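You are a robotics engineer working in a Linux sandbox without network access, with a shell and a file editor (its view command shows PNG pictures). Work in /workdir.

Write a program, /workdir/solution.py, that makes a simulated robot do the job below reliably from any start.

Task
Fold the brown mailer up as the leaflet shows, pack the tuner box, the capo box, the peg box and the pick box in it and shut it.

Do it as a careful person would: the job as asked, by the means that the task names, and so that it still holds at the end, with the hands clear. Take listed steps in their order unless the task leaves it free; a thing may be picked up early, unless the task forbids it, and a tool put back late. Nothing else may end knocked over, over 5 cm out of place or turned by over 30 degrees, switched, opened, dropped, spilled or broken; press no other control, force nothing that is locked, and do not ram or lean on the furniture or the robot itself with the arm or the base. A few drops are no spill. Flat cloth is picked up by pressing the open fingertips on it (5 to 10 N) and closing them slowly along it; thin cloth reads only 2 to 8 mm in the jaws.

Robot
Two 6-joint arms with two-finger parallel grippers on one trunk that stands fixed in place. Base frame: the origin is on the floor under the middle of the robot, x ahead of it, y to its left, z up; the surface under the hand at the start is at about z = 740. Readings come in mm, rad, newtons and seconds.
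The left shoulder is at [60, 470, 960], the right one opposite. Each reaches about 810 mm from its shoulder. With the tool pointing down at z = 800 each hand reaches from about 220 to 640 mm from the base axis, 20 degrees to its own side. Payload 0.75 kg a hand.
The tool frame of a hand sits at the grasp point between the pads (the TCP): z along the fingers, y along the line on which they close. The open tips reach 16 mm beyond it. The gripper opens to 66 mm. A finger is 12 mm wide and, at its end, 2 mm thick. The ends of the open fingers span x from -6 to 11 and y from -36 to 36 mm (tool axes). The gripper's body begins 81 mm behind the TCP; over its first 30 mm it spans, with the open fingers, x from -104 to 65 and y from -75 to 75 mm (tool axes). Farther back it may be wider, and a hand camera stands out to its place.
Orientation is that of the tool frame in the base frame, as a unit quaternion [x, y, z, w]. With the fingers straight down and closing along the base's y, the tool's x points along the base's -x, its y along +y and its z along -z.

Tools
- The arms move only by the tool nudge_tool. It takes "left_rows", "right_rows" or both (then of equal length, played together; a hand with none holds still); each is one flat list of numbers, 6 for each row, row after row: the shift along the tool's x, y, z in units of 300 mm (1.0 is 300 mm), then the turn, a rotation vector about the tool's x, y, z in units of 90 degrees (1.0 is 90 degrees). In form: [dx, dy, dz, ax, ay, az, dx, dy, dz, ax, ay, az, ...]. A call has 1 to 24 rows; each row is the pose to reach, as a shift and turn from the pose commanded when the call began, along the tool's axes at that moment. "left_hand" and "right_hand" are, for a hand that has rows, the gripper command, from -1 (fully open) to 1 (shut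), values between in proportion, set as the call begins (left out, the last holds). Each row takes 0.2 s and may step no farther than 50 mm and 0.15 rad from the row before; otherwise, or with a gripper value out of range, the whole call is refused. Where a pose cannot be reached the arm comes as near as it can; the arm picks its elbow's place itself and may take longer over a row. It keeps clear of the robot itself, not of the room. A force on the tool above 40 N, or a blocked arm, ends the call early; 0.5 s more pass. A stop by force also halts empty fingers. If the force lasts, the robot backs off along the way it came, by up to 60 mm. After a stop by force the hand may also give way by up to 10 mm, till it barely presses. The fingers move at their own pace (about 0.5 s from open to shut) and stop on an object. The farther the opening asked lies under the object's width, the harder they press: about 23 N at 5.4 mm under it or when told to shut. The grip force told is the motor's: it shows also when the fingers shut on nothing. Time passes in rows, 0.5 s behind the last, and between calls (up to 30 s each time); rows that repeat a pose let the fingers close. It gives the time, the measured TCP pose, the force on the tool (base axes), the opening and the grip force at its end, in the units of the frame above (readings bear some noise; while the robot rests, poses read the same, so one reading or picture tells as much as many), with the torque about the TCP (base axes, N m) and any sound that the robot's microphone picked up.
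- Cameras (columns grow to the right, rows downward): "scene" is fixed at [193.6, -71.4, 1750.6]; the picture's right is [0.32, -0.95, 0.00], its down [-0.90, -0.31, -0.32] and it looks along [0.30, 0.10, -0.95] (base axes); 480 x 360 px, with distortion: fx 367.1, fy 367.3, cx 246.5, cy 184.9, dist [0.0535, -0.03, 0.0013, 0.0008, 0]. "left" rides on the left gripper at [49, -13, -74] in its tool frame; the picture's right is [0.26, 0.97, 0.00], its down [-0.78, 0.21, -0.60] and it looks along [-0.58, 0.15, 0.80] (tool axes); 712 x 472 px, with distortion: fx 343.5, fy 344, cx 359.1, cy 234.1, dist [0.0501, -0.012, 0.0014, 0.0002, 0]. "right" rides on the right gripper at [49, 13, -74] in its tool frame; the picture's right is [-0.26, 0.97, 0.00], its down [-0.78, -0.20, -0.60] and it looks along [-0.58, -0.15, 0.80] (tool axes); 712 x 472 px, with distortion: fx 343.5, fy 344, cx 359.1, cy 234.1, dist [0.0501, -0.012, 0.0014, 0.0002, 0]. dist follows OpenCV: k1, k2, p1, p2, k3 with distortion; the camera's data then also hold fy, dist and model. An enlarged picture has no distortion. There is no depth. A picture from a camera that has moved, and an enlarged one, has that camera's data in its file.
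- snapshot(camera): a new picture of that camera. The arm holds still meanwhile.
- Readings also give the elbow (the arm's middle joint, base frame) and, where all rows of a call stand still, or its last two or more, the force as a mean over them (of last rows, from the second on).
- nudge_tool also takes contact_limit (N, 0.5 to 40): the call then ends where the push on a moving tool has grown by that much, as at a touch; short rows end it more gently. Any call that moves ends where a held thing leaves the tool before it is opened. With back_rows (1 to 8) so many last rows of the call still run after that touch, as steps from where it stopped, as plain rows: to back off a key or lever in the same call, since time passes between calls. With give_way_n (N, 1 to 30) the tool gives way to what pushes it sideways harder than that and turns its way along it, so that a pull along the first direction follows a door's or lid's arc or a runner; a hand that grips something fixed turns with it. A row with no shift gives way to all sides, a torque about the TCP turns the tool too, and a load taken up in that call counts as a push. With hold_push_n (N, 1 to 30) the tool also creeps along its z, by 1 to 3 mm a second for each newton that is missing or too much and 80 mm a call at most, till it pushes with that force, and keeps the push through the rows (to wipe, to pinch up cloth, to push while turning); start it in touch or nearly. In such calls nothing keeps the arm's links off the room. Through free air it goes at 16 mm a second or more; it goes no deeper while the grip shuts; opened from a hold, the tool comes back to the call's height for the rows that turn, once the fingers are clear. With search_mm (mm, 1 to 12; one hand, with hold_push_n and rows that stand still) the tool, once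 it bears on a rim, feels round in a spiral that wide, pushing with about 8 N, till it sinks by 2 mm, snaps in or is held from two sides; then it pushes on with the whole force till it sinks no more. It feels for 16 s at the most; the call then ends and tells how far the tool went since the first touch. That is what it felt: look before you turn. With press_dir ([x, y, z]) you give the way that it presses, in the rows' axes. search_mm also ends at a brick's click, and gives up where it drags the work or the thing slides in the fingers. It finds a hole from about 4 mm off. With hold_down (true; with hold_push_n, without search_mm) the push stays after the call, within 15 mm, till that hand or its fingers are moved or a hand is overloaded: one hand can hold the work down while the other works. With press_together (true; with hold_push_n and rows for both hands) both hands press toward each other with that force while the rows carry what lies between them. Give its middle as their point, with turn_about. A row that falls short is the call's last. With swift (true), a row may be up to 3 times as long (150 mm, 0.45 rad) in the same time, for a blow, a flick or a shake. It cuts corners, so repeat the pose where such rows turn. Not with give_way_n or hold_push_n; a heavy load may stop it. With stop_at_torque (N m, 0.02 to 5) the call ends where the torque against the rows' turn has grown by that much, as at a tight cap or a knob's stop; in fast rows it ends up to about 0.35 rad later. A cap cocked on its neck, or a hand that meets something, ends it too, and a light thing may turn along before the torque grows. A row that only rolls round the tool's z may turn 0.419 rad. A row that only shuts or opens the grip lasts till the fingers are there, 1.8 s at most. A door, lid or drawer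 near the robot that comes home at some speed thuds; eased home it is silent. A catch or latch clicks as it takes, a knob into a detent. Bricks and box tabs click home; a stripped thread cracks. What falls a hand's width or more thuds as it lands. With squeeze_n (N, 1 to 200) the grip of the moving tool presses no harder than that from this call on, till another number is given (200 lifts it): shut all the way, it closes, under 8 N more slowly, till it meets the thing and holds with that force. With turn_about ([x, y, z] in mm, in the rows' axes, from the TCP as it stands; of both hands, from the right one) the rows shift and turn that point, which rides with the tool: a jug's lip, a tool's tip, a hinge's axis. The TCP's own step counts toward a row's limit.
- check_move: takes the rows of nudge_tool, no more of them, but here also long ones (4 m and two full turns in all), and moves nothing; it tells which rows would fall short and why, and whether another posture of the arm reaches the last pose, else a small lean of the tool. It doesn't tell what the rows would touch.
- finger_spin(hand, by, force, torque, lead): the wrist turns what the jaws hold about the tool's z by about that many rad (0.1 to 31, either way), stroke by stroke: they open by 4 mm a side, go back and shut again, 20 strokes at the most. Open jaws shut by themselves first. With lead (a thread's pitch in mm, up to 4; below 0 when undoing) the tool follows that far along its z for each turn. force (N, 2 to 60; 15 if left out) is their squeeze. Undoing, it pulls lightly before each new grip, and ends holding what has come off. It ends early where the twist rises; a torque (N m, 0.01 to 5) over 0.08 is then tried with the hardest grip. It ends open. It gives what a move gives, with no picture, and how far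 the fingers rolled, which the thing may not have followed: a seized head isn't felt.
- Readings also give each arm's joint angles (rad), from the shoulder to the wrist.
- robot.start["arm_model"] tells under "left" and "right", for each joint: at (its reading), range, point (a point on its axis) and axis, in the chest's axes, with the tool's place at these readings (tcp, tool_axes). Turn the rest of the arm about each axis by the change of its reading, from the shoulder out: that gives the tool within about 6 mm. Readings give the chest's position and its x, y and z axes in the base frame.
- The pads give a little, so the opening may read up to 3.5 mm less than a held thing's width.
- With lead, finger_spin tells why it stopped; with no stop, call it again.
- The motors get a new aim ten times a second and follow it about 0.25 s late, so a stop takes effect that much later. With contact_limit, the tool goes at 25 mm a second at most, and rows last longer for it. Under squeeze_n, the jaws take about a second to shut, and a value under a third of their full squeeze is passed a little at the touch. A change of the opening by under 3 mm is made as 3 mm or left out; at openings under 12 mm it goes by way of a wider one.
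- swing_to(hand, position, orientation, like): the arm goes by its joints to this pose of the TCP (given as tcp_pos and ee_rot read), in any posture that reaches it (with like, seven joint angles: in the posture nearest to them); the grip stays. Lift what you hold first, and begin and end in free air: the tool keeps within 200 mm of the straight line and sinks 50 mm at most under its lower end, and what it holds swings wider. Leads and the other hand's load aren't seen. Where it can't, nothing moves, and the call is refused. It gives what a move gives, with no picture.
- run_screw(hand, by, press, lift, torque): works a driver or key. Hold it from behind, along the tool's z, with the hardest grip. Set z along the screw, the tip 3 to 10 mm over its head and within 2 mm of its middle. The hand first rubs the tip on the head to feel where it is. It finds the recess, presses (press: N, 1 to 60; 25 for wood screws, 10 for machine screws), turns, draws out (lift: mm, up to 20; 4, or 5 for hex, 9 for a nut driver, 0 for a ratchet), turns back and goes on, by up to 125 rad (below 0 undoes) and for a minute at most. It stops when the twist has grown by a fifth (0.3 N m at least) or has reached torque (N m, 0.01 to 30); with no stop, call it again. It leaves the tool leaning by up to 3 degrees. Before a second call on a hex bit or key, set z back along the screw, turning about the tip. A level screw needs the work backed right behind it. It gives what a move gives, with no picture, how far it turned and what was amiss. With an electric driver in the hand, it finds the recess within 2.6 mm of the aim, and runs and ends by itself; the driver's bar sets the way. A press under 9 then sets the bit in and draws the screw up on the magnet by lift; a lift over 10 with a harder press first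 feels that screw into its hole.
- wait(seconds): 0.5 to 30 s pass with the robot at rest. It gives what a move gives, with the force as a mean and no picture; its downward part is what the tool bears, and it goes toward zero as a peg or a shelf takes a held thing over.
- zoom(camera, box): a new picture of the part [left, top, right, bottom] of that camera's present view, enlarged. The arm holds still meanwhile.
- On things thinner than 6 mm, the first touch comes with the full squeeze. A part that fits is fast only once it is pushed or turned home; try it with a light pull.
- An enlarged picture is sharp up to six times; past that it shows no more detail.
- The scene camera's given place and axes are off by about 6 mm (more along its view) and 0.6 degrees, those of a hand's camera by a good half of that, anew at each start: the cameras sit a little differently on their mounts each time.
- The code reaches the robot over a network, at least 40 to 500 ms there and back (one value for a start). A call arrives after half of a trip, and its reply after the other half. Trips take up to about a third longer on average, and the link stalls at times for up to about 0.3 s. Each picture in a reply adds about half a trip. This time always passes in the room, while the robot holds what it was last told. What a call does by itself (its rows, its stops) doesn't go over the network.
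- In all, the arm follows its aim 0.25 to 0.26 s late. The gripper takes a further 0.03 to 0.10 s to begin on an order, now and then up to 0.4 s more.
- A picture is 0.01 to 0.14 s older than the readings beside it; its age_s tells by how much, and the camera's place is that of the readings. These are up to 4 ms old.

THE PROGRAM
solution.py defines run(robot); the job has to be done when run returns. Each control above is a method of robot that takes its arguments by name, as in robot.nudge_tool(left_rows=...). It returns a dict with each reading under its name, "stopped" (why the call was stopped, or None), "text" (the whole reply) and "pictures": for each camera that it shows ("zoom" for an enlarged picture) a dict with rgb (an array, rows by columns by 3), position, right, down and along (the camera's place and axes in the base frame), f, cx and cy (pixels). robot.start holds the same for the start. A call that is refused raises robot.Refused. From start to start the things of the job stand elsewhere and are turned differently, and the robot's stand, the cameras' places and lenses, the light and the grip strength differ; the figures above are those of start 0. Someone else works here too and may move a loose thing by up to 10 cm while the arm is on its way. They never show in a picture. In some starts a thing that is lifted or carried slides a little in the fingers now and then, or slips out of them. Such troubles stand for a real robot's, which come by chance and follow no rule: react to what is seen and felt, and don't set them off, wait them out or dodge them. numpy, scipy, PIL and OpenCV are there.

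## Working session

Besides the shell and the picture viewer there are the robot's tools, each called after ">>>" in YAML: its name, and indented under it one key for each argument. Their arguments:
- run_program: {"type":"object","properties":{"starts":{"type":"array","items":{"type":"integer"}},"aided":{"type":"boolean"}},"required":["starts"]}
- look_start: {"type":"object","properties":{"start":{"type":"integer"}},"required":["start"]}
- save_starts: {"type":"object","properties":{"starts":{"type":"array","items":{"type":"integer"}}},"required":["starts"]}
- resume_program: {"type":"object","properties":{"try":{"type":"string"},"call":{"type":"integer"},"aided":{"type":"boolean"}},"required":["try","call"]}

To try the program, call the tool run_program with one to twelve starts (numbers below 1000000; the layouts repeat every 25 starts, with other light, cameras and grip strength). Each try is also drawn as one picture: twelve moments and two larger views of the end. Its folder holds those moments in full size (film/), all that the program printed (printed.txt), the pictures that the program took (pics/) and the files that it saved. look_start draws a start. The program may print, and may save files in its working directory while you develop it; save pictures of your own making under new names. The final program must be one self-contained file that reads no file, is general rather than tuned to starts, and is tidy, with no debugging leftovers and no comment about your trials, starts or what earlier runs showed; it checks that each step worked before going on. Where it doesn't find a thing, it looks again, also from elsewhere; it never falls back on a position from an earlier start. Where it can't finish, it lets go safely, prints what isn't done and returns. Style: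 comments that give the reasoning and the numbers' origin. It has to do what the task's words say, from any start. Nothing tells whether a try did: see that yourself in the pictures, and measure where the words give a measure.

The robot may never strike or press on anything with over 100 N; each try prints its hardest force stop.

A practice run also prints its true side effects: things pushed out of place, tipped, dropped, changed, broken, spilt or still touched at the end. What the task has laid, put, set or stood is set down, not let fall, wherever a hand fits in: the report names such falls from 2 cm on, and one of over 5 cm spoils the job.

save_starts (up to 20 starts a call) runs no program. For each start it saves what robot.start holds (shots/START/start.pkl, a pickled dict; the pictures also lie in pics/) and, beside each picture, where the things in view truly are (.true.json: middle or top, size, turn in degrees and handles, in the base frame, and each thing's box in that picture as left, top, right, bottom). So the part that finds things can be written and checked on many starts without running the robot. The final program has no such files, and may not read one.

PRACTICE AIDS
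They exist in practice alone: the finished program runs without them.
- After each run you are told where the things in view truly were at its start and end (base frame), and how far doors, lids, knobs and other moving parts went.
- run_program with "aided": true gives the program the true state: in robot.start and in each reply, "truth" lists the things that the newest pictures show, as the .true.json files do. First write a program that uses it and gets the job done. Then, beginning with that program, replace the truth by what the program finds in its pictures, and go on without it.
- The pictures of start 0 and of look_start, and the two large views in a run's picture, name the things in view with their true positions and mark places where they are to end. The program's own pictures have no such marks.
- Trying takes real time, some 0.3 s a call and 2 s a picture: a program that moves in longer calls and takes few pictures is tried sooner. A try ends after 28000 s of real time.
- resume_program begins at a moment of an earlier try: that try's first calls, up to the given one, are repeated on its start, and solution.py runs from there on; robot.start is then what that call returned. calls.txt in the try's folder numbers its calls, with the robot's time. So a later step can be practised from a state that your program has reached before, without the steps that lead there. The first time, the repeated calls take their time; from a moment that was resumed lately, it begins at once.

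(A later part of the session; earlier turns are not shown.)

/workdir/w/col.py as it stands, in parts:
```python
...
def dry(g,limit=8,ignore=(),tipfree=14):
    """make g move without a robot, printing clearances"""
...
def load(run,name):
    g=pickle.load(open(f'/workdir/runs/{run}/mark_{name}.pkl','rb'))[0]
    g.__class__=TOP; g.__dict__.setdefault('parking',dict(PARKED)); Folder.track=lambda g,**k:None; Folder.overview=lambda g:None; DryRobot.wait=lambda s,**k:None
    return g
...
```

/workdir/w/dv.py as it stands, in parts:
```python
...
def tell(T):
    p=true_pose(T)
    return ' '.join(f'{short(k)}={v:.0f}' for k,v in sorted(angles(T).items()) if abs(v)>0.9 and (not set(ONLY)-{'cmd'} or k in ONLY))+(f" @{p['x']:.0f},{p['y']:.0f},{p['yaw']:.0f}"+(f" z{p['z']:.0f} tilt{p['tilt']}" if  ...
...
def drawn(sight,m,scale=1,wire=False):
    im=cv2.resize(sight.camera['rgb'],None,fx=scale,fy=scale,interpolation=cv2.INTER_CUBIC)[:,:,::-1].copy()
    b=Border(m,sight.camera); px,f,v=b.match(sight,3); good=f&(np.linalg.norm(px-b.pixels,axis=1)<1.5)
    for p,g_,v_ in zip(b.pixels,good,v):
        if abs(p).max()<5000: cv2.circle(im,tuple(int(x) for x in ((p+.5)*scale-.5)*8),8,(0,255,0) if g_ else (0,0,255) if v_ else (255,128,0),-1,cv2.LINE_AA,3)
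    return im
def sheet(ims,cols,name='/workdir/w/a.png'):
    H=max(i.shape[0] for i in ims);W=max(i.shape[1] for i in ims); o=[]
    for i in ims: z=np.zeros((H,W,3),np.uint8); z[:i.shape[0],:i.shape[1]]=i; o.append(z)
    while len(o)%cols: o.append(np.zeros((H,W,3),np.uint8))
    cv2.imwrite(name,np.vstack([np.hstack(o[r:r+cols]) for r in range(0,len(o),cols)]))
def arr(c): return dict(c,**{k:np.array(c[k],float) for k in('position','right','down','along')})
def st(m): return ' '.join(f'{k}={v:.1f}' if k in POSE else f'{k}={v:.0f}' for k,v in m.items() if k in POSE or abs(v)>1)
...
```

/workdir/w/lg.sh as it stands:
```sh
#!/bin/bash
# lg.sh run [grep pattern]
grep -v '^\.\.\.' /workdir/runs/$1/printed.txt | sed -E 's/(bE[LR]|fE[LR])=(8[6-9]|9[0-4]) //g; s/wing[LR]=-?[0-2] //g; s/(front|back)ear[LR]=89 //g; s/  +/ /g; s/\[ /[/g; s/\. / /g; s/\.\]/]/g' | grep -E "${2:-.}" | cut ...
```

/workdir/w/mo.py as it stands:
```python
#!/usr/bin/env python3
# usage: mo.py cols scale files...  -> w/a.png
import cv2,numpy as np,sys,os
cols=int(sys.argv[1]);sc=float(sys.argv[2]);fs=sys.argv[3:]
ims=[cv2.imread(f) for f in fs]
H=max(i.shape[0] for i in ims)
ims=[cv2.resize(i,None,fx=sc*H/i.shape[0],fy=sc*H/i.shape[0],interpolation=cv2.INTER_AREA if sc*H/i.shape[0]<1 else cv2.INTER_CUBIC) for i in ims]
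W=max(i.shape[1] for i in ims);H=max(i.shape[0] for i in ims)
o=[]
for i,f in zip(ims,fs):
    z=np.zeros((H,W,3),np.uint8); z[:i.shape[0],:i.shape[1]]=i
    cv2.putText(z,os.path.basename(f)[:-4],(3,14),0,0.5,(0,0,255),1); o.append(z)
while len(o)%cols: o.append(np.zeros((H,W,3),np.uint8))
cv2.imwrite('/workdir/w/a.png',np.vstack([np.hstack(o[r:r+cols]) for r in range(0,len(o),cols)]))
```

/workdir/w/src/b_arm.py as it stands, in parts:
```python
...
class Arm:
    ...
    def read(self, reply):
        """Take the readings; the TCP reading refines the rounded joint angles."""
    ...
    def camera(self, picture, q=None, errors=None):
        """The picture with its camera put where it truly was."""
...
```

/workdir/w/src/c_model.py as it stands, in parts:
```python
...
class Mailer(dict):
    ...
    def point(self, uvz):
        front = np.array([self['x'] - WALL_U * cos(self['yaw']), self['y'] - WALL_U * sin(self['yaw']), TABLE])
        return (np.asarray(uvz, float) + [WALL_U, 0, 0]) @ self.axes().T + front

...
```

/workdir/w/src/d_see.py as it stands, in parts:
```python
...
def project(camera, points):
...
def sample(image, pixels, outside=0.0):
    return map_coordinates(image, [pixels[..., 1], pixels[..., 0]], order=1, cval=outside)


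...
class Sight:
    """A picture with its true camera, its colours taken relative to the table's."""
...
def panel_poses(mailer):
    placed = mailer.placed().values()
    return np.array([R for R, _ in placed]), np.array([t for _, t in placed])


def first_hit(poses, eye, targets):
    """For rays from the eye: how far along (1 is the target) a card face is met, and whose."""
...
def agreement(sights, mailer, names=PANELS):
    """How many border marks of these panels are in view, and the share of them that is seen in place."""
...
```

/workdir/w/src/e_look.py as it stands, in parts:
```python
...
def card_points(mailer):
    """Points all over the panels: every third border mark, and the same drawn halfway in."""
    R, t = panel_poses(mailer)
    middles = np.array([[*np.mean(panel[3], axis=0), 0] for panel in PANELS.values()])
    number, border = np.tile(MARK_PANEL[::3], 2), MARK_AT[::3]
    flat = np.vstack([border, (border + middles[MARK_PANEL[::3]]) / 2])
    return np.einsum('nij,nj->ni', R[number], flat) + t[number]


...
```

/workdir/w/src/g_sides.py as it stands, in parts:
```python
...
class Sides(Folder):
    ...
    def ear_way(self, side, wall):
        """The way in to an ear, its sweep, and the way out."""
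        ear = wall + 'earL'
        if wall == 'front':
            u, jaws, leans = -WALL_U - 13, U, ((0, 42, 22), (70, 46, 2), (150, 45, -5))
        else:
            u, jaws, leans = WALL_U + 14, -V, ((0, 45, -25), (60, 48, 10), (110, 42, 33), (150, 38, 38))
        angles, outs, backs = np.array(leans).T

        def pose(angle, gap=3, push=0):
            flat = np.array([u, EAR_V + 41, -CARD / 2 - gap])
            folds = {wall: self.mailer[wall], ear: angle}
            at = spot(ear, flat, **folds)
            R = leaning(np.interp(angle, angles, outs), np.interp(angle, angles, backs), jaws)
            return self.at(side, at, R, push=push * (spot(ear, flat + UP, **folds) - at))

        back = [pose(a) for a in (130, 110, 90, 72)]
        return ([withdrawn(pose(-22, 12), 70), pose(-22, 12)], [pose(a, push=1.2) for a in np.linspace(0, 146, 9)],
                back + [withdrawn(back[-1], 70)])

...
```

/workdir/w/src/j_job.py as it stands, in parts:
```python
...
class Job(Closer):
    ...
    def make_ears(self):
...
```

```bash
cd /workdir; echo; w/lg.sh 073_start0 | tail -75
```

```text
200 ear l tip [44.7 57.6 36.2] lag [-1.7 -0.4 -1.2] F [-1 1 -0] w 0.0 sq 17.8 back=68 bEL=150 bER=67 front=72 fEL=97 fER=75 @406,19,9
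208 TRACK x=405.2 y=16.4 yaw=8.0 front=70 back=68 agree 383 0.78 | TRUE fEL=97 fER=75 @406,20,8
== mark make_ears call 208
## make_ears 147s fEL=97 fER=75 @406,20,8
214 down l tip [-3.9 185.7 3.3] lag [0.9 -1.2 -1.1] F [-1 0 7] w 62.8 sq 0.1 back=68 bER=67 front=72 fEL=97 fER=75 @406,20,8
215 at edge l tip [-3.4 181.6 3 ] lag [0.4 -4 0.5] F [-2 6 2] w 58.3 sq 3.1 back=68 bER=67 front=72 fEL=97 fER=75 @406,20,8
216 pressed l tip [-3.8 182.3 2.4] lag [0.8 -1.2 -0.7] F [-2 6 18] w 56.9 sq 0.1 back=68 bER=67 front=72 fEL=97 fER=75 @406,20,8
217 pinched l tip [-3.5 183.3 2.3] lag [0.5 -2.2 -0.6] F [-2 5 19] w 55.0 sq 6.8 back=68 bER=67 front=72 fEL=97 fER=75 @406,20,8
218 up l tip [-3.4 179.5 16 ] lag [0.4 -2.9 0.4] F [-4 15 25] w 53.9 sq 7.1 back=68 bER=67 front=72 fEL=97 fER=75 inL=29 topL=1 @406,19,8
219 level l tip [-4.1 185.6 2.4] lag [1.1 -3.1 -0.7] F [-2 2 19] w 59.5 sq 0.0 back=68 bER=67 front=72 fEL=97 fER=75 inL=8 @406,19,8
220 pinched l tip [-4.1 185.8 2.3] lag [1.1 -3.3 -0.7] F [-1 1 20] w 58.0 sq 6.6 back=68 bER=67 front=72 fEL=97 fER=75 inL=8 @406,20,8
221 up l tip [-4 180 15.5] lag [1 -2.1 1.6] F [-3 13 21] w 52.6 sq 7.3 back=68 bER=67 front=72 fEL=97 fER=75 inL=34 @406,19,8
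222 level l tip [-4.1 186.7 2.3] lag [1.1 -4.1 -0.7] F [-2 2 23] w 60.0 sq 0.3 back=68 bER=67 front=72 fEL=97 fER=75 inL=12 @406,19,8
225 behind wall l tip [128.2 107.1 90.8] lag [-0.5 0.9 -3.3] F [4 -2 1] w 0.3 sq 0.0 back=68 bER=67 front=72 fEL=97 fER=75 @406,19,8
226 stood l tip [48.1 108.4 107.4] lag [4.7 -0.4 2.1] F [5 -2 -1] w 0.1 sq 0.0 back=92 bER=67 front=72 fEL=97 fER=75 lid=6 wingL=9 @406,19,8
229 behind wall l tip [-97.9 77.4 33.1] lag [0.5 -1.4 1.2] F [-2 2 -1] w 0.3 sq 0.0 back=87 bER=67 front=72 fEL=97 fER=75 lid=2 @406,19,8
230 stood l tip [-62.8 77.2 46.1] lag [1.8 -1.2 2.7] F [-2 0 -3] w 0.0 sq 0.1 back=86 bER=67 front=92 fEL=97 fER=75 lid=1 @406,19,8
233 planted l tip [-3.8 220 1 ] lag [0.8 -1.7 0.5] F [-3 5 9] w 25.3 sq 0.0 back=86 bER=67 front=88 fEL=97 fER=75 inL=12 lid=1 @406,19,8
234 dragged r tip [-13.9 -7.7 2.4] lag [2.9 -1.3 0.6] F [4 5 11] w 0.0 sq 16.8 back=85 bER=67 front=88 fEL=97 fER=75 inL=12 @403,37,8
235 under l tip [-2.4 194.6 25.5] lag [-0.6 1.9 -0.8] F [3 -0 -5] w 26.2 sq 0.2 back=85 bER=67 front=88 fEL=97 fER=75 inL=17 outL=7 topL=4 @403,37,8
236 gripped l tip [-3.1 184 36.5] lag [0.1 3 -1.5] F [2 -3 -0] w 2.1 sq 22.8 back=85 bER=67 front=88 fEL=97 fER=75 inL=24 outL=9 topL=7 @403,37,8
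237 raised l tip [-8.3 178.1 56.5] lag [5.3 6 -0.2] F [-0 -5 -8] w 1.9 sq 22.5 back=85 bER=67 front=88 fEL=97 fER=75 inL=15 outL=26 topL=3 @401,38,9
238 raised l tip [-9.7 157.1 79.7] lag [6.7 5.6 2.1] F [2 -3 -6] w 1.9 sq 23.3 back=85 bER=67 front=88 fER=75 inL=16 outL=44 topL=4 @400,38,9
239 raised l tip [-9.1 130.4 96.5] lag [6.1 5.8 2 ] F [-1 -1 -5] w 1.9 sq 23.0 back=85 bER=67 front=88 fER=75 inL=14 outL=62 topL=3 @400,38,9 z743 tilt1
240 raised l tip [-7.9 112.6 103.8] lag [4.9 4.3 1.1] F [1 -1 -4] w 1.9 sq 23.1 back=85 bER=67 front=88 fEL=97 fER=75 inL=15 outL=72 topL=3 @401,38,9 z744 tilt1
244 let go l tip [-2.5 199.4 117.8] lag [-0.5 -0.3 0.1] F [3 -2 -2] w 30.0 sq 0.1 back=85 bER=67 front=88 fEL=97 fER=75 inL=12 @400,38,9
247 behind l tip [-3.7 210.4 45.8] lag [0.7 -0.4 -0.8] F [-2 1 2] w 58.0 sq 0.1 back=85 bER=67 front=88 fEL=97 fER=75 inL=12 lid=1 @400,37,9
248 roll l tip [-3.3 144.5 89.6] lag [-0.3 5.4 -4.7] F [-1 2 0] w 57.9 sq 0.0 back=85 bER=67 front=88 fER=75 inL=20 outL=55 topL=5 @400,37,9
249 roll l tip [-4.1 129.2 100.4] lag [1.1 5 -1.7] F [3 -2 -2] w 57.9 sq 0.1 back=85 bER=67 front=88 fER=75 inL=19 outL=63 topL=5 @400,37,9
250 roll l tip [-4 99 107.3] lag [1 3.4 -1 ] F [1 1 -2] w 57.9 sq 0.1 back=85 bER=67 front=88 fER=75 inL=19 outL=79 topL=5 @400,37,9
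251 roll l tip [-4.9 73.2 103.7] lag [1.9 2.4 0.6] F [-0 1 1] w 57.8 sq 0.0 back=85 bER=67 front=88 fEL=97 fER=75 inL=22 outL=90 topL=8 @400,37,9
252 roll l tip [-4.9 61.2 96.1] lag [1.9 0 0.6] F [-1 4 -0] w 58.0 sq 0.1 back=85 bER=67 front=88 fEL=97 fER=75 inL=33 outL=90 topL=14 @400,37,9
253 roll l tip [-4.9 53.3 86.5] lag [1.9 -0.3 0.4] F [-2 2 1] w 58.0 sq 0.1 back=85 bER=67 front=88 fEL=97 fER=75 inL=40 outL=90 topL=23 @400,37,9
254 roll l tip [-4.7 48.2 71.8] lag [1.7 -1 1.8] F [-2 3 1] w 58.3 sq 0.1 back=85 bER=67 front=88 fEL=97 fER=75 inL=58 outL=90 topL=25 @400,37,9
255 pinch l tip [-4.6 50.2 59.2] lag [1.6 -2.6 2.7] F [-0 0 0] w 51.4 sq 0.9 back=85 bER=67 front=88 fEL=97 fER=75 inL=76 outL=89 topL=26 @400,37,9
256 pinch l tip [-4.7 54.5 45.9] lag [1.7 -4.3 3.6] F [-4 5 1] w 45.8 sq 0.3 back=85 bER=67 front=88 fEL=97 fER=75 inL=96 outL=90 topL=25 @400,37,9
257 pinch l tip [-3.3 61.4 34.4] lag [0.3 -5 3.5] F [0 -0 2] w 37.9 sq 0.0 back=85 bER=67 front=88 fER=75 inL=116 outL=86 topL=22 @400,37,9
261 pinch l tip [-2.5 70.7 22.4] lag [-0.5 -5.8 3.1] F [1 -1 1] w 28.3 sq 1.2 back=85 front=88 fER=75 inL=132 outL=90 topL=20 @398,41,8
262 low l tip [-2.1 76.3 10.1] lag [-0.9 -1 -1.1] F [-3 8 1] w 34.2 sq 0.7 back=85 front=88 fER=75 inL=130 outL=89 topL=19 @400,34,9
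263 low l tip [-3.3 79.9 7.7] lag [0.3 0.9 1.3] F [2 -4 1] w 25.6 sq 3.3 back=85 front=88 fER=75 inL=134 outL=90 topL=24 @397,34,8 z746 tilt2
264 low l tip [-3.7 85.6 6.6] lag [0.7 -0.8 2.4] F [2 -3 1] w 19.1 sq 10.3 back=85 front=88 fER=75 inL=129 outL=90 topL=38 @397,36,8 z757 tilt10
266 shut l tip [-4.1 88.9 6.5] lag [1.1 0.1 3.5] F [1 -2 0] w 8.4 sq 20.7 back=85 front=88 fER=75 inL=121 outL=90 topL=58 @396,34,8 z752 tilt5
267 pressed l tip [-6.6 91.6 3.8] lag [3.6 -2.5 5.2] F [-1 6 23] w 8.8 sq 21.7 back=85 front=88 fER=75 inL=119 outL=90 topL=60 @394,36,8
269 opened l tip [-4.6 89.6 7.3] lag [1.6 -0.5 2.7] F [-1 1 -2] w 18.9 sq 1.1 back=85 front=88 fER=75 inL=120 outL=90 topL=48 @397,40,8
271 shut l tip [-3.3 90 7.1] lag [0.3 -0.9 2.9] F [3 -3 -0] w 8.2 sq 22.3 back=85 front=88 fER=75 inL=121 outL=90 topL=59 @398,36,8 z750 tilt5
272 pressed l tip [-5.2 91.7 3.9] lag [2.2 -2.6 5.1] F [1 4 22] w 9.2 sq 11.8 back=85 front=88 fER=75 inL=119 outL=90 topL=60 @397,37,8
274 opened l tip [-3.7 90.1 7.4] lag [0.7 -1 2.6] F [-2 3 -3] w 19.9 sq 0.7 back=85 front=88 fER=75 inL=116 outL=90 topL=51 @398,41,9
276 shut l tip [-3.6 90.2 6.8] lag [0.6 -1.1 3.2] F [2 -3 0] w 8.2 sq 23.2 back=85 front=88 fER=75 inL=121 outL=90 topL=59 @399,36,8 z751 tilt5
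277 pressed l tip [-6.3 91.2 4.7] lag [3.3 -2.1 4.3] F [1 3 25] w 8.5 sq 22.8 back=86 front=88 fER=75 inL=118 outL=90 topL=61 @395,36,8
279 opened l tip [-4 90.5 6.6] lag [1 -1.5 3.4] F [2 -1 -2] w 18.6 sq 0.8 back=85 front=88 fER=75 inL=119 outL=90 topL=50 @398,41,8
281 shut l tip [-4.1 89.6 6.9] lag [1.1 -0.5 3.1] F [2 -5 0] w 8.2 sq 20.5 back=86 front=88 fER=75 inL=121 outL=90 topL=59 @398,35,8 z751 tilt5
282 pressed l tip [-6 91.7 3.6] lag [3 -2.7 5.4] F [1 5 22] w 9.2 sq 13.4 back=86 front=88 fER=75 inL=119 outL=90 topL=60 @397,37,8
284 opened l tip [-4.3 89.7 6.9] lag [1.3 -0.7 3.1] F [1 -1 -2] w 19.9 sq 1.0 back=85 front=88 fER=76 inL=116 outL=90 topL=52 @398,41,8
286 shut l tip [-4.5 89 6.9] lag [1.5 0.1 3.1] F [2 -3 -0] w 8.4 sq 17.2 back=86 front=88 fER=76 inL=120 outL=90 topL=59 @398,35,8 z751 tilt5
287 pressed l tip [-7.5 92.3 3.8] lag [4.5 -3.3 5.2] F [0 7 24] w 9.4 sq 9.7 back=86 front=88 fER=76 inL=119 outL=90 topL=60 @395,37,8
289 opened l tip [-6 89.5 6.7] lag [3 -0.5 3.3] F [-0 1 -0] w 20.2 sq 1.0 back=85 front=88 fER=76 inL=116 outL=90 topL=51 @397,40,8
Traceback (most recent call last):
 File "/workdir/w/dv.py", line 128, in drive
 t=g.robot.t; getattr(g,name)(); mark(g,name); log.append(f'{name}@{g.robot.n}')
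 ~~~~~~~~~~~~~~~^^
 File "/workdir/w/src/j_job.py", line 61, in make_left
 self.make_side(LEFT)
 ~~~~~~~~~~~~~~^^^^^^
 File "/workdir/w/src/j_job.py", line 55, in make_side
 self.roll_side(side)
 ~~~~~~~~~~~~~~^^^^^^
 File "/workdir/w/src/g_sides.py", line 173, in roll_side
 self.seat_tabs(side)
 ~~~~~~~~~~~~~~^^^^^^
 File "/workdir/w/src/g_sides.py", line 197, in seat_tabs
 raise Trouble('the tabs did not click home')
a_geom.Trouble: the tabs did not click home
 
get_ready@45 clear_table@85 place_blank@101 fold_front@132 make_back@163 place_for_sides@169 make_ears@208 FAILED make_left: the tabs did not click home
back=85 bER=67 flap=0 front=88 fER=76 inL=116 inR=0 lid=0 outL=90 outR=1 topL=51 topR=0 wingR=0
```

```bash
cd /workdir; python - <<'E'
import re
p='w/src/g_sides.py'; s=open(p).read()
s=s.replace("""((0, 42, 22), (70, 46, 2), (150, 45, -5))""","""((0, 42, 22), (70, 47, 5), (150, 47, 2))""")
s=s.replace("""((0, 45, -25), (60, 48, 10), (110, 42, 33), (150, 38, 38))""","""((0, 50, -25), (45, 52, 0), (110, 42, 33), (150, 36, 38))""")
open(p,'w').write(s)
E
cat > w/t2.py <<'E'
from col import *
g=dry(load('073_start3','place_for_sides'),ignore=('table','floor')); g.mailer.update(front=85,back=85,frontearL=-12,frontearR=-12)
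g.make_ears()
E
cd w; python t2.py
```

```text
pin:28 n=29    
pin:29 n=12    
fold_ears:57 n=18   q4=0.06 
fold_ears:59 n=6 Rf-/frontearR:7@5   
fold_ears:61 n=20 Rf+/frontearR:-7@4 Rf-/frontearR:-4@2 Rf+/front:1@19 Rcam/frontearR:6@19 Rbar/wingR:7@14   
fold_ears:66 n=11 Rf+/frontearR:-9@0 Rf-/frontearR:-8@0 Rbar/wingR:6@2   
fold_ears:59 n=18    
fold_ears:61 n=26 Rf-/frontearR:-10@22 Rf-/backearR:-6@4 Rf+/frontearR:-2@25 Rf+/backearR:1@2 Rbar/frontearR:7@25  q4=0.24 
fold_ears:66 n=15 Rf-/frontearR:-9@0 Rf+/backearR:-8@0 Rf-/backearR:-2@2 Rf+/frontearR:-0@0  q4=0.27 
make_ears:44 n=33   q4=0.00 
unpin:33 n=10    
make_ears:46 n=29    
pin:28 n=29    
pin:29 n=12    
fold_ears:57 n=17   q4=0.01 
fold_ears:59 n=6 Lf+/frontearL:-1@5   
fold_ears:61 n=20 Lf+/frontearL:-6@0 Lf-/frontearL:-1@4   
fold_ears:66 n=11 Lf-/frontearL:-10@0 Lf+/frontearL:-8@0   
fold_ears:59 n=18    
fold_ears:61 n=26 Lf+/backearL:-6@4 Lf+/frontearL:-3@24 Lf-/backearL:-1@2 Lf-/frontearL:2@25 Lbar/wingL:7@0  q4=0.25 
fold_ears:66 n=15 Lf-/backearL:-8@0 Lf+/backearL:-4@2 Lf+/frontearL:-3@0 Lf-/frontearL:5@0  q4=0.28 
make_ears:44 n=33   q4=0.00 
unpin:33 n=10    
make_ears:46 n=29    
```

```bash
cd /workdir; ls start0/pics; python w/mo.py 2 1.4 start0/pics/000_scene.png $(ls runs/073_start0/pics/*zoom*.png | tail -1); ls runs/073_start0 | head -30
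```

```text
000_left.json
000_left.png
000_right.json
000_right.png
000_scene.json
000_scene.png
calls.txt
film
film.png
mark_clear_table.pkl
mark_fold_front.pkl
mark_get_ready.pkl
mark_make_back.pkl
mark_make_ears.pkl
mark_place_blank.pkl
mark_place_for_sides.pkl
pic_163.pkl
pic_169.pkl
pic_189.pkl
pic_208.pkl
pics
printed.txt
solution.py
```

View /workdir/w/a.png

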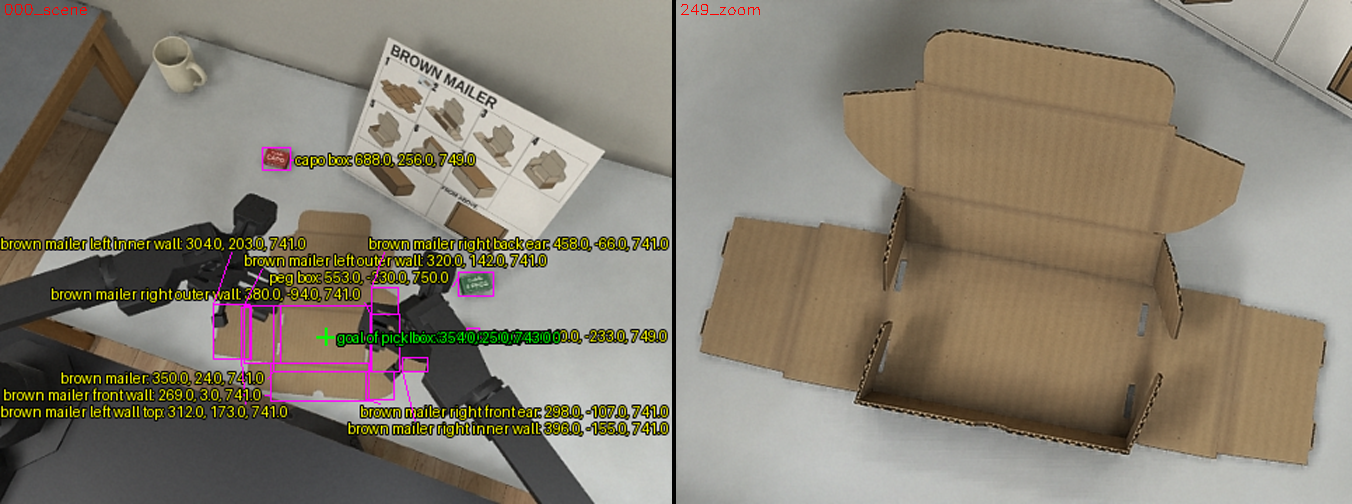

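```bash
cd /workdir; w/lg.sh 073_start3 | tail -32 | cut -c1-260; grep -n '!!' runs/073_start3/printed.txt | tail -5; tail -4 runs/073_start3/calls.txt | cut -c1-400
```

```text
164 off r tip [63.2 -140.2 120.1] lag [0.8 0.8 2 ] F [3 1 -1] w 30.2 sq 0.1 back=86 bER=-10 front=89 fER=-21 @344,53,2
166 TRACK x=344.5 y=56.5 yaw=2.0 front=89 back=85 agree 382 0.66 | TRUE bEL=-10 fEL=-19 @344,53,2
== mark make_back call 166
## make_back 89s bEL=-10 fEL=-19 @344,53,2
172 TRACK x=397.5 y=4.8 yaw=-0.4 front=89 back=82 agree 383 0.71 | TRUE fEL=-19 fER=-21 @397,1,-1
== mark place_for_sides call 172
## place_for_sides 18s fEL=-19 fER=-21 @397,1,-1
178 at ear r tip [-83.8 -129.7 25.3] lag [1.3 1.7 2.7] F [-1 -1 -2] w 0.0 sq 23.9 back=82 bEL=-10 front=89 fEL=-19 fER=-21 @398,1,-1
179 ear r tip [-40.3 -54.9 28.7] lag [3.8 -2.2 0.2] F [3 2 -1] w 0.0 sq 24.0 back=82 bEL=-10 bER=-10 front=79 fEL=-19 fER=156 @398,1,-1
182 at ear r tip [85.8 -126.9 30.3] lag [0.2 -1.1 -2.9] F [1 1 0] w 0.0 sq 24.0 back=82 bEL=-10 bER=-10 front=79 fEL=-19 @398,1,-1
184 ear r tip [44 -58.2 36.9] lag [-3.6 1.1 -2.9] F [-0 -1 0] w 0.0 sq 24.2 back=69 bER=145 front=79 fEL=-19 @398,3,0
192 TRACK x=398.3 y=5.6 yaw=0.1 front=76 back=68 agree 337 0.83 | TRUE fEL=-19 @399,2,0
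 !! call 197 left hand out of reach, approached as far as the arm can: row 2 (row 2: the arm can't take that pose from this posture; short by 7.0 mm and 0.035 rad)
Traceback (most recent call last):
 File "/workdir/w/dv.py", line 128, in drive
 t=g.robot.t; getattr(g,name)(); mark(g,name); log.append(f'{name}@{g.robot.n}')
 ~~~~~~~~~~~~~~~^^
 File "/workdir/w/src/j_job.py", line 43, in make_ears
 self.fold_ears(side)
 ~~~~~~~~~~~~~~^^^^^^
 File "/workdir/w/src/g_sides.py", line 57, in fold_ears
 self.swing({side: [pose for way in ways.values() for part in way for pose in part]}, jaws={side: SHUT})
 ~~~~~~~~~~^^^^^^^^^^^^^^^^^^^^^^^^^^^^^^^^^^^^^^^^^^^^^^^^^^^^^^^^^^^^^^^^^^^^^^^^^^^^^^^^^^^^^^^^^^^^^
 File "/workdir/w/src/b_arm.py", line 298, in swing
 self.play({side: [(q, NO_PUSH) for q in interp1d(rows, line, axis=0)(at)] for side, line in lines.items()}, **options)
 ~~~~~~~~~^^^^^^^^^^^^^^^^^^^^^^^^^^^^^^^^^^^^^^^^^^^^^^^^^^^^^^^^^^^^^^^^^^^^^^^^^^^^^^^^^^^^^^^^^^^^^^^^^^^^^^^^^^^^^
 File "/workdir/w/src/b_arm.py", line 264, in play
 raise Trouble('the move was stopped: ' + stopped)
a_geom.Trouble: the move was stopped: a row fell short
 
get_ready@45 clear_table@85 place_blank@101 fold_front@135 make_back@166 place_for_sides@172 FAILED make_ears: the move was stopped: a row fell short
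back=69 bEL=-10 bER=85 flap=1 front=79 fEL=-19 inL=-0 inR=-0 lid=-0 outL=0 outR=0 topL=0 topR=0 wingR=0
35:  !! call 118 STOP stopped in row 2 (left hand): the force on the tool passed its limit at 40 N (the readings are from after the stop); the commanded pose is now the measured one
82:  !! call 197 left hand out of reach, approached as far as the arm can: row 2 (row 2: the arm can't take that pose from this posture; short by 7.0 mm and 0.035 rad)
196 508.7 s nudge_tool
197 510.0 s nudge_tool
198 510.9 s swing_to
199 511.8 s swing_to
```

```bash
cd /workdir; ls runs/0[67]*/pic_*.pkl | tr '\n' ' '; cat > w/t3.py <<'E'
from dv import *
import glob
def edge_dark(sight,m,names):
    poses=panel_poses(m); nums=[list(PANELS).index(n) for n in names]; k=np.isin(MARK_PANEL,nums)
    R,t=poses[0][MARK_PANEL[k]],poses[1][MARK_PANEL[k]]; eye=sight.camera['position']
    at=np.einsum('nij,nj->ni',R,MARK_AT[k])+t; out=np.einsum('nij,nj->ni',R,MARK_OUT[k]); ray=(eye-at)/np.linalg.norm(eye-at,axis=1)[:,None]
    ok=((out*ray).sum(1)>.6)&(first_hit(poses,eye,at+1.0*out)[0]>0.999)
    return ok.sum(),sample(sight.colour.mean(2),project(sight.camera,at[ok])).mean()
for f in sorted(glob.glob('/workdir/runs/073_start[013]/pic_*.pkl'))[:6]:
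    cam,m,T=pickle.load(open(f,'rb')); s=Sight(cam); print(f[-24:],st(m),'|',tell(T))
    for a in range(64,108,3):
        n,q=agreement([s],m.but(front=a),['front','frontearL','frontearR']); e=edge_dark(s,m.but(front=a),['front'])
        print(f'{a}:{n*q:.0f}/{n} {e[1]:.2f}',end='; ')
    print()
E
cd w; python t3.py
```

```text
runs/067_start12/pic_shut.pkl runs/068_start12/pic_shut.pkl runs/070_start0/pic_133.pkl runs/070_start0/pic_150.pkl runs/070_start0/pic_184.pkl runs/070_start0/pic_190.pkl runs/070_start0/pic_210.pkl runs/070_start0/pic_230.pkl runs/070_start0/pic_317.pkl runs/070_start1/pic_118.pkl runs/070_start1/pic_128.pkl runs/070_start1/pic_162.pkl runs/070_start1/pic_168.pkl runs/070_start1/pic_188.pkl runs/070_start1/pic_208.pkl runs/070_start14/pic_118.pkl runs/070_start14/pic_128.pkl runs/070_start14/pic_162.pkl runs/070_start14/pic_170.pkl runs/070_start14/pic_190.pkl runs/070_start14/pic_210.pkl runs/070_start14/pic_294.pkl runs/070_start3/pic_121.pkl runs/070_start3/pic_131.pkl runs/070_start3/pic_165.pkl runs/070_start3/pic_171.pkl runs/070_start3/pic_191.pkl runs/070_start3/pic_211.pkl runs/072_start14/pic_154.pkl runs/072_start14/pic_162.pkl runs/072_start14/pic_182.pkl runs/072_start14/pic_202.pkl runs/072_start14/pic_272.pkl runs/073_start0/pic_163.pkl runs/073_start0/pic_169.pkl runs/073_start0/pic_189.pkl runs/073_start0/pic_208.pkl runs/073_start1/pic_163.pkl runs/073_start1/pic_169.pkl runs/073_start1/pic_189.pkl runs/073_start1/pic_209.pkl runs/073_start3/pic_166.pkl runs/073_start3/pic_172.pkl runs/073_start3/pic_192.pkl s/073_start0/pic_163.pkl x=343.7 y=59.6 yaw=1.7 front=82 back=86 | bEL=-10 fEL=-14 @344,63,2
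64:8/73 1.02; 67:6/72 1.00; 70:3/71 0.98; 73:4/67 0.96; 76:4/67 0.94; 79:10/69 0.90; 82:57/72 0.86; 85:60/73 0.55; 88:62/135 0.51; 91:55/132 0.21; 94:54/130 0.27; 97:53/127 0.32; 100:54/127 0.37; 103:52/127 0.42; 106:51/127 0.47; 
s/073_start0/pic_169.pkl x=393.7 y=8.2 yaw=-0.1 front=82 back=83 | fEL=-14 fER=-14 @395,12,0
64:11/73 1.00; 67:8/70 0.98; 70:4/69 0.95; 73:4/64 0.92; 76:5/63 0.89; 79:55/68 0.85; 82:0/0 0.60; 85:61/131 0.60; 88:54/135 0.52; 91:47/130 0.25; 94:51/127 0.30; 97:47/127 0.35; 100:44/127 0.39; 103:46/127 0.43; 106:48/127 0.47; 
s/073_start0/pic_189.pkl x=404.2 y=15.5 yaw=7.8 front=69 back=77 frontearR=89 backearR=89 | bEL=-10 fEL=-13 fER=75 @406,19,8
64:3/76 0.88; 67:18/74 0.86; 70:28/74 0.58; 73:0/72 0.45; 76:4/71 0.32; 79:8/78 0.29; 82:10/95 0.29; 85:10/134 0.36; 88:8/126 0.43; 91:7/120 0.48; 94:7/118 0.53; 97:9/116 0.55; 100:7/115 0.59; 103:7/115 0.62; 106:7/115 0.65; 
s/073_start0/pic_208.pkl x=405.2 y=16.4 yaw=8.0 front=70 back=68 frontearR=89 backearR=89 frontearL=89 backearL=89 | bEL=88 fEL=97 fER=75 @406,20,8
64:2/78 0.93; 67:3/78 0.90; 70:44/80 0.88; 73:1/73 0.49; 76:0/70 0.30; 79:0/80 0.28; 82:0/92 0.27; 85:0/121 0.33; 88:0/116 0.38; 91:0/111 0.43; 94:0/108 0.47; 97:1/105 0.50; 100:0/104 0.53; 103:0/104 0.56; 106:0/104 0.58; 
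s/073_start1/pic_163.pkl x=344.6 y=61.9 yaw=1.2 front=97 back=86 | bEL=-10 wingR=-1 @350,62,1
64:0/73 0.95; 67:0/70 0.93; 70:0/71 0.90; 73:0/65 0.86; 76:7/65 0.83; 79:70/70 0.80; 82:69/70 0.47; 85:75/134 0.29; 88:69/132 0.31; 91:67/129 0.36; 94:67/127 0.40; 97:69/127 0.45; 100:66/127 0.49; 103:65/127 0.53; 106:62/127 0.55; 
s/073_start1/pic_169.pkl x=397.1 y=5.5 yaw=0.2 front=95 back=83 | wingR=-1 @402,5,0
64:0/71 0.90; 67:0/70 0.88; 70:0/67 0.84; 73:1/68 0.80; 76:70/70 0.78; 79:0/0 0.55; 82:78/118 0.44; 85:70/133 0.30; 88:68/131 0.32; 91:67/128 0.36; 94:68/127 0.40; 97:67/127 0.45; 100:67/127 0.48; 103:61/127 0.51; 106:54/127 0.54; 
```

```bash
cd /workdir/w; cat > t3.py <<'E'
from dv import *
ims=[]
for f,a in (('073_start0/pic_163',82),('073_start1/pic_163',82)):
    cam,m,T=pickle.load(open('/workdir/runs/'+f+'.pkl','rb')); s=Sight(cam); print(cam['position'],cam['rgb'].shape)
    m=m.but(front=a); im=drawn(s,m,3); c=project(cam,m.point([-60,70,30]))*3
    x,y=c.astype(int); ims.append(im[max(0,y-200):y+200,x-330:x+330]); im=cv2.resize(cam['rgb'],None,fx=3,fy=3,interpolation=cv2.INTER_CUBIC)[:,:,::-1]; ims.append(im[max(0,y-200):y+200,x-330:x+330])
sheet(ims,2)
E
python t3.py; w/lg.sh 2>/dev/null; ./lg.sh 073_start0 'TRACK|gripped|back' | sed -n 8,22p
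```

```text
[ 189.6  -70.4 1751.9] (358, 480, 3)
[  86.   155.7 2054.7] (358, 480, 3)
137 carried r tip [142.3 -69.6 -4.6] lag [1.3 1.3 4.6] F [1 0 -3] w 49.6 sq 0.2 back=2 front=103 fEL=-14 lid=1 wingR=3 @338,72,-3 z759 tilt18
141 over l tip [22.4 -9.9 6.3] lag [-1.4 -0.1 -0.9] F [2 -2 -1] w 0.0 sq 18.1 back=2 front=87 fEL=-14 fER=-14 lid=1 @342,73,-5 z760 tilt18
142 break l tip [16.4 -7.4 2.9] lag [0.8 -2.6 0 ] F [-0 2 7] w 0.0 sq 17.7 back=15 front=87 fEL=-14 fER=-14 lid=3 outL=2 @341,75,-5 z753 tilt11
142 break r tip [137.1 -68.3 18.7] lag [3.8 0.1 4.2] F [1 0 -6] w 50.1 sq 1.3 back=15 front=87 fEL=-14 fER=-14 lid=3 outL=2 @341,75,-5 z753 tilt11
143 break l tip [14.3 -7.1 -0.1] lag [1.5 -2.9 3.2] F [1 -2 6] w 0.0 sq 17.9 back=36 front=87 fEL=-14 fER=-14 lid=4 outL=1 @341,75,-5 z743 tilt2
143 break r tip [132 -68.7 38.8] lag [0.5 0.6 5.5] F [5 5 -10] w 50.1 sq 1.4 back=36 front=87 fEL=-14 fER=-14 lid=4 outL=1 @341,75,-5 z743 tilt2
144 break l tip [13.5 -7.4 5.1] lag [1.5 -2.6 -2.1] F [-5 6 19] w 0.0 sq 17.4 back=44 front=87 fEL=-14 fER=-14 lid=5 @340,75,-6
144 break r tip [121.7 -69.7 63.9] lag [-6.1 1.6 2 ] F [7 6 -7] w 49.9 sq 1.0 back=44 front=87 fEL=-14 fER=-14 lid=5 @340,75,-6
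145 gripped r tip [108.1 -70.8 76.7] lag [-3.4 -1.2 -2.2] F [-3 -1 2] w 2.2 sq 22.9 back=54 front=87 fEL=-14 fER=-14 lid=3 @339,74,-6
146 up r tip [94.8 -73.8 83.6] lag [-3.5 1.8 -1.7] F [4 0 2] w 2.2 sq 23.2 back=61 front=87 fEL=-14 fER=-14 lid=6 @339,73,-7
147 up r tip [79.3 -73.1 89.4] lag [-2.6 1.1 -2.5] F [5 -1 5] w 2.2 sq 23.0 back=71 front=87 fER=-14 lid=6 @339,73,-7
148 up r tip [64 -72.7 92.4] lag [-2.4 0.7 -3.1] F [4 -0 8] w 2.2 sq 22.7 back=81 front=87 fER=-14 lid=7 @339,73,-7
149 up r tip [47.3 -71.6 92.7] lag [-1 -0.4 -3.7] F [1 -4 15] w 2.4 sq 23.2 back=91 front=87 fER=-14 lid=7 @339,73,-7
152 alone r tip [47 -71.3 92.8] lag [-0.7 -0.7 -3.7] F [1 -2 14] w 2.2 sq 22.8 back=91 front=87 fER=-14 lid=7 @339,73,-7
153 drag r tip [25.1 -67.9 90.1] lag [6.2 -4.1 -4 ] F [-2 -3 15] w 2.5 sq 23.1 back=101 front=87 fER=-14 lid=7 @336,72,-5
```

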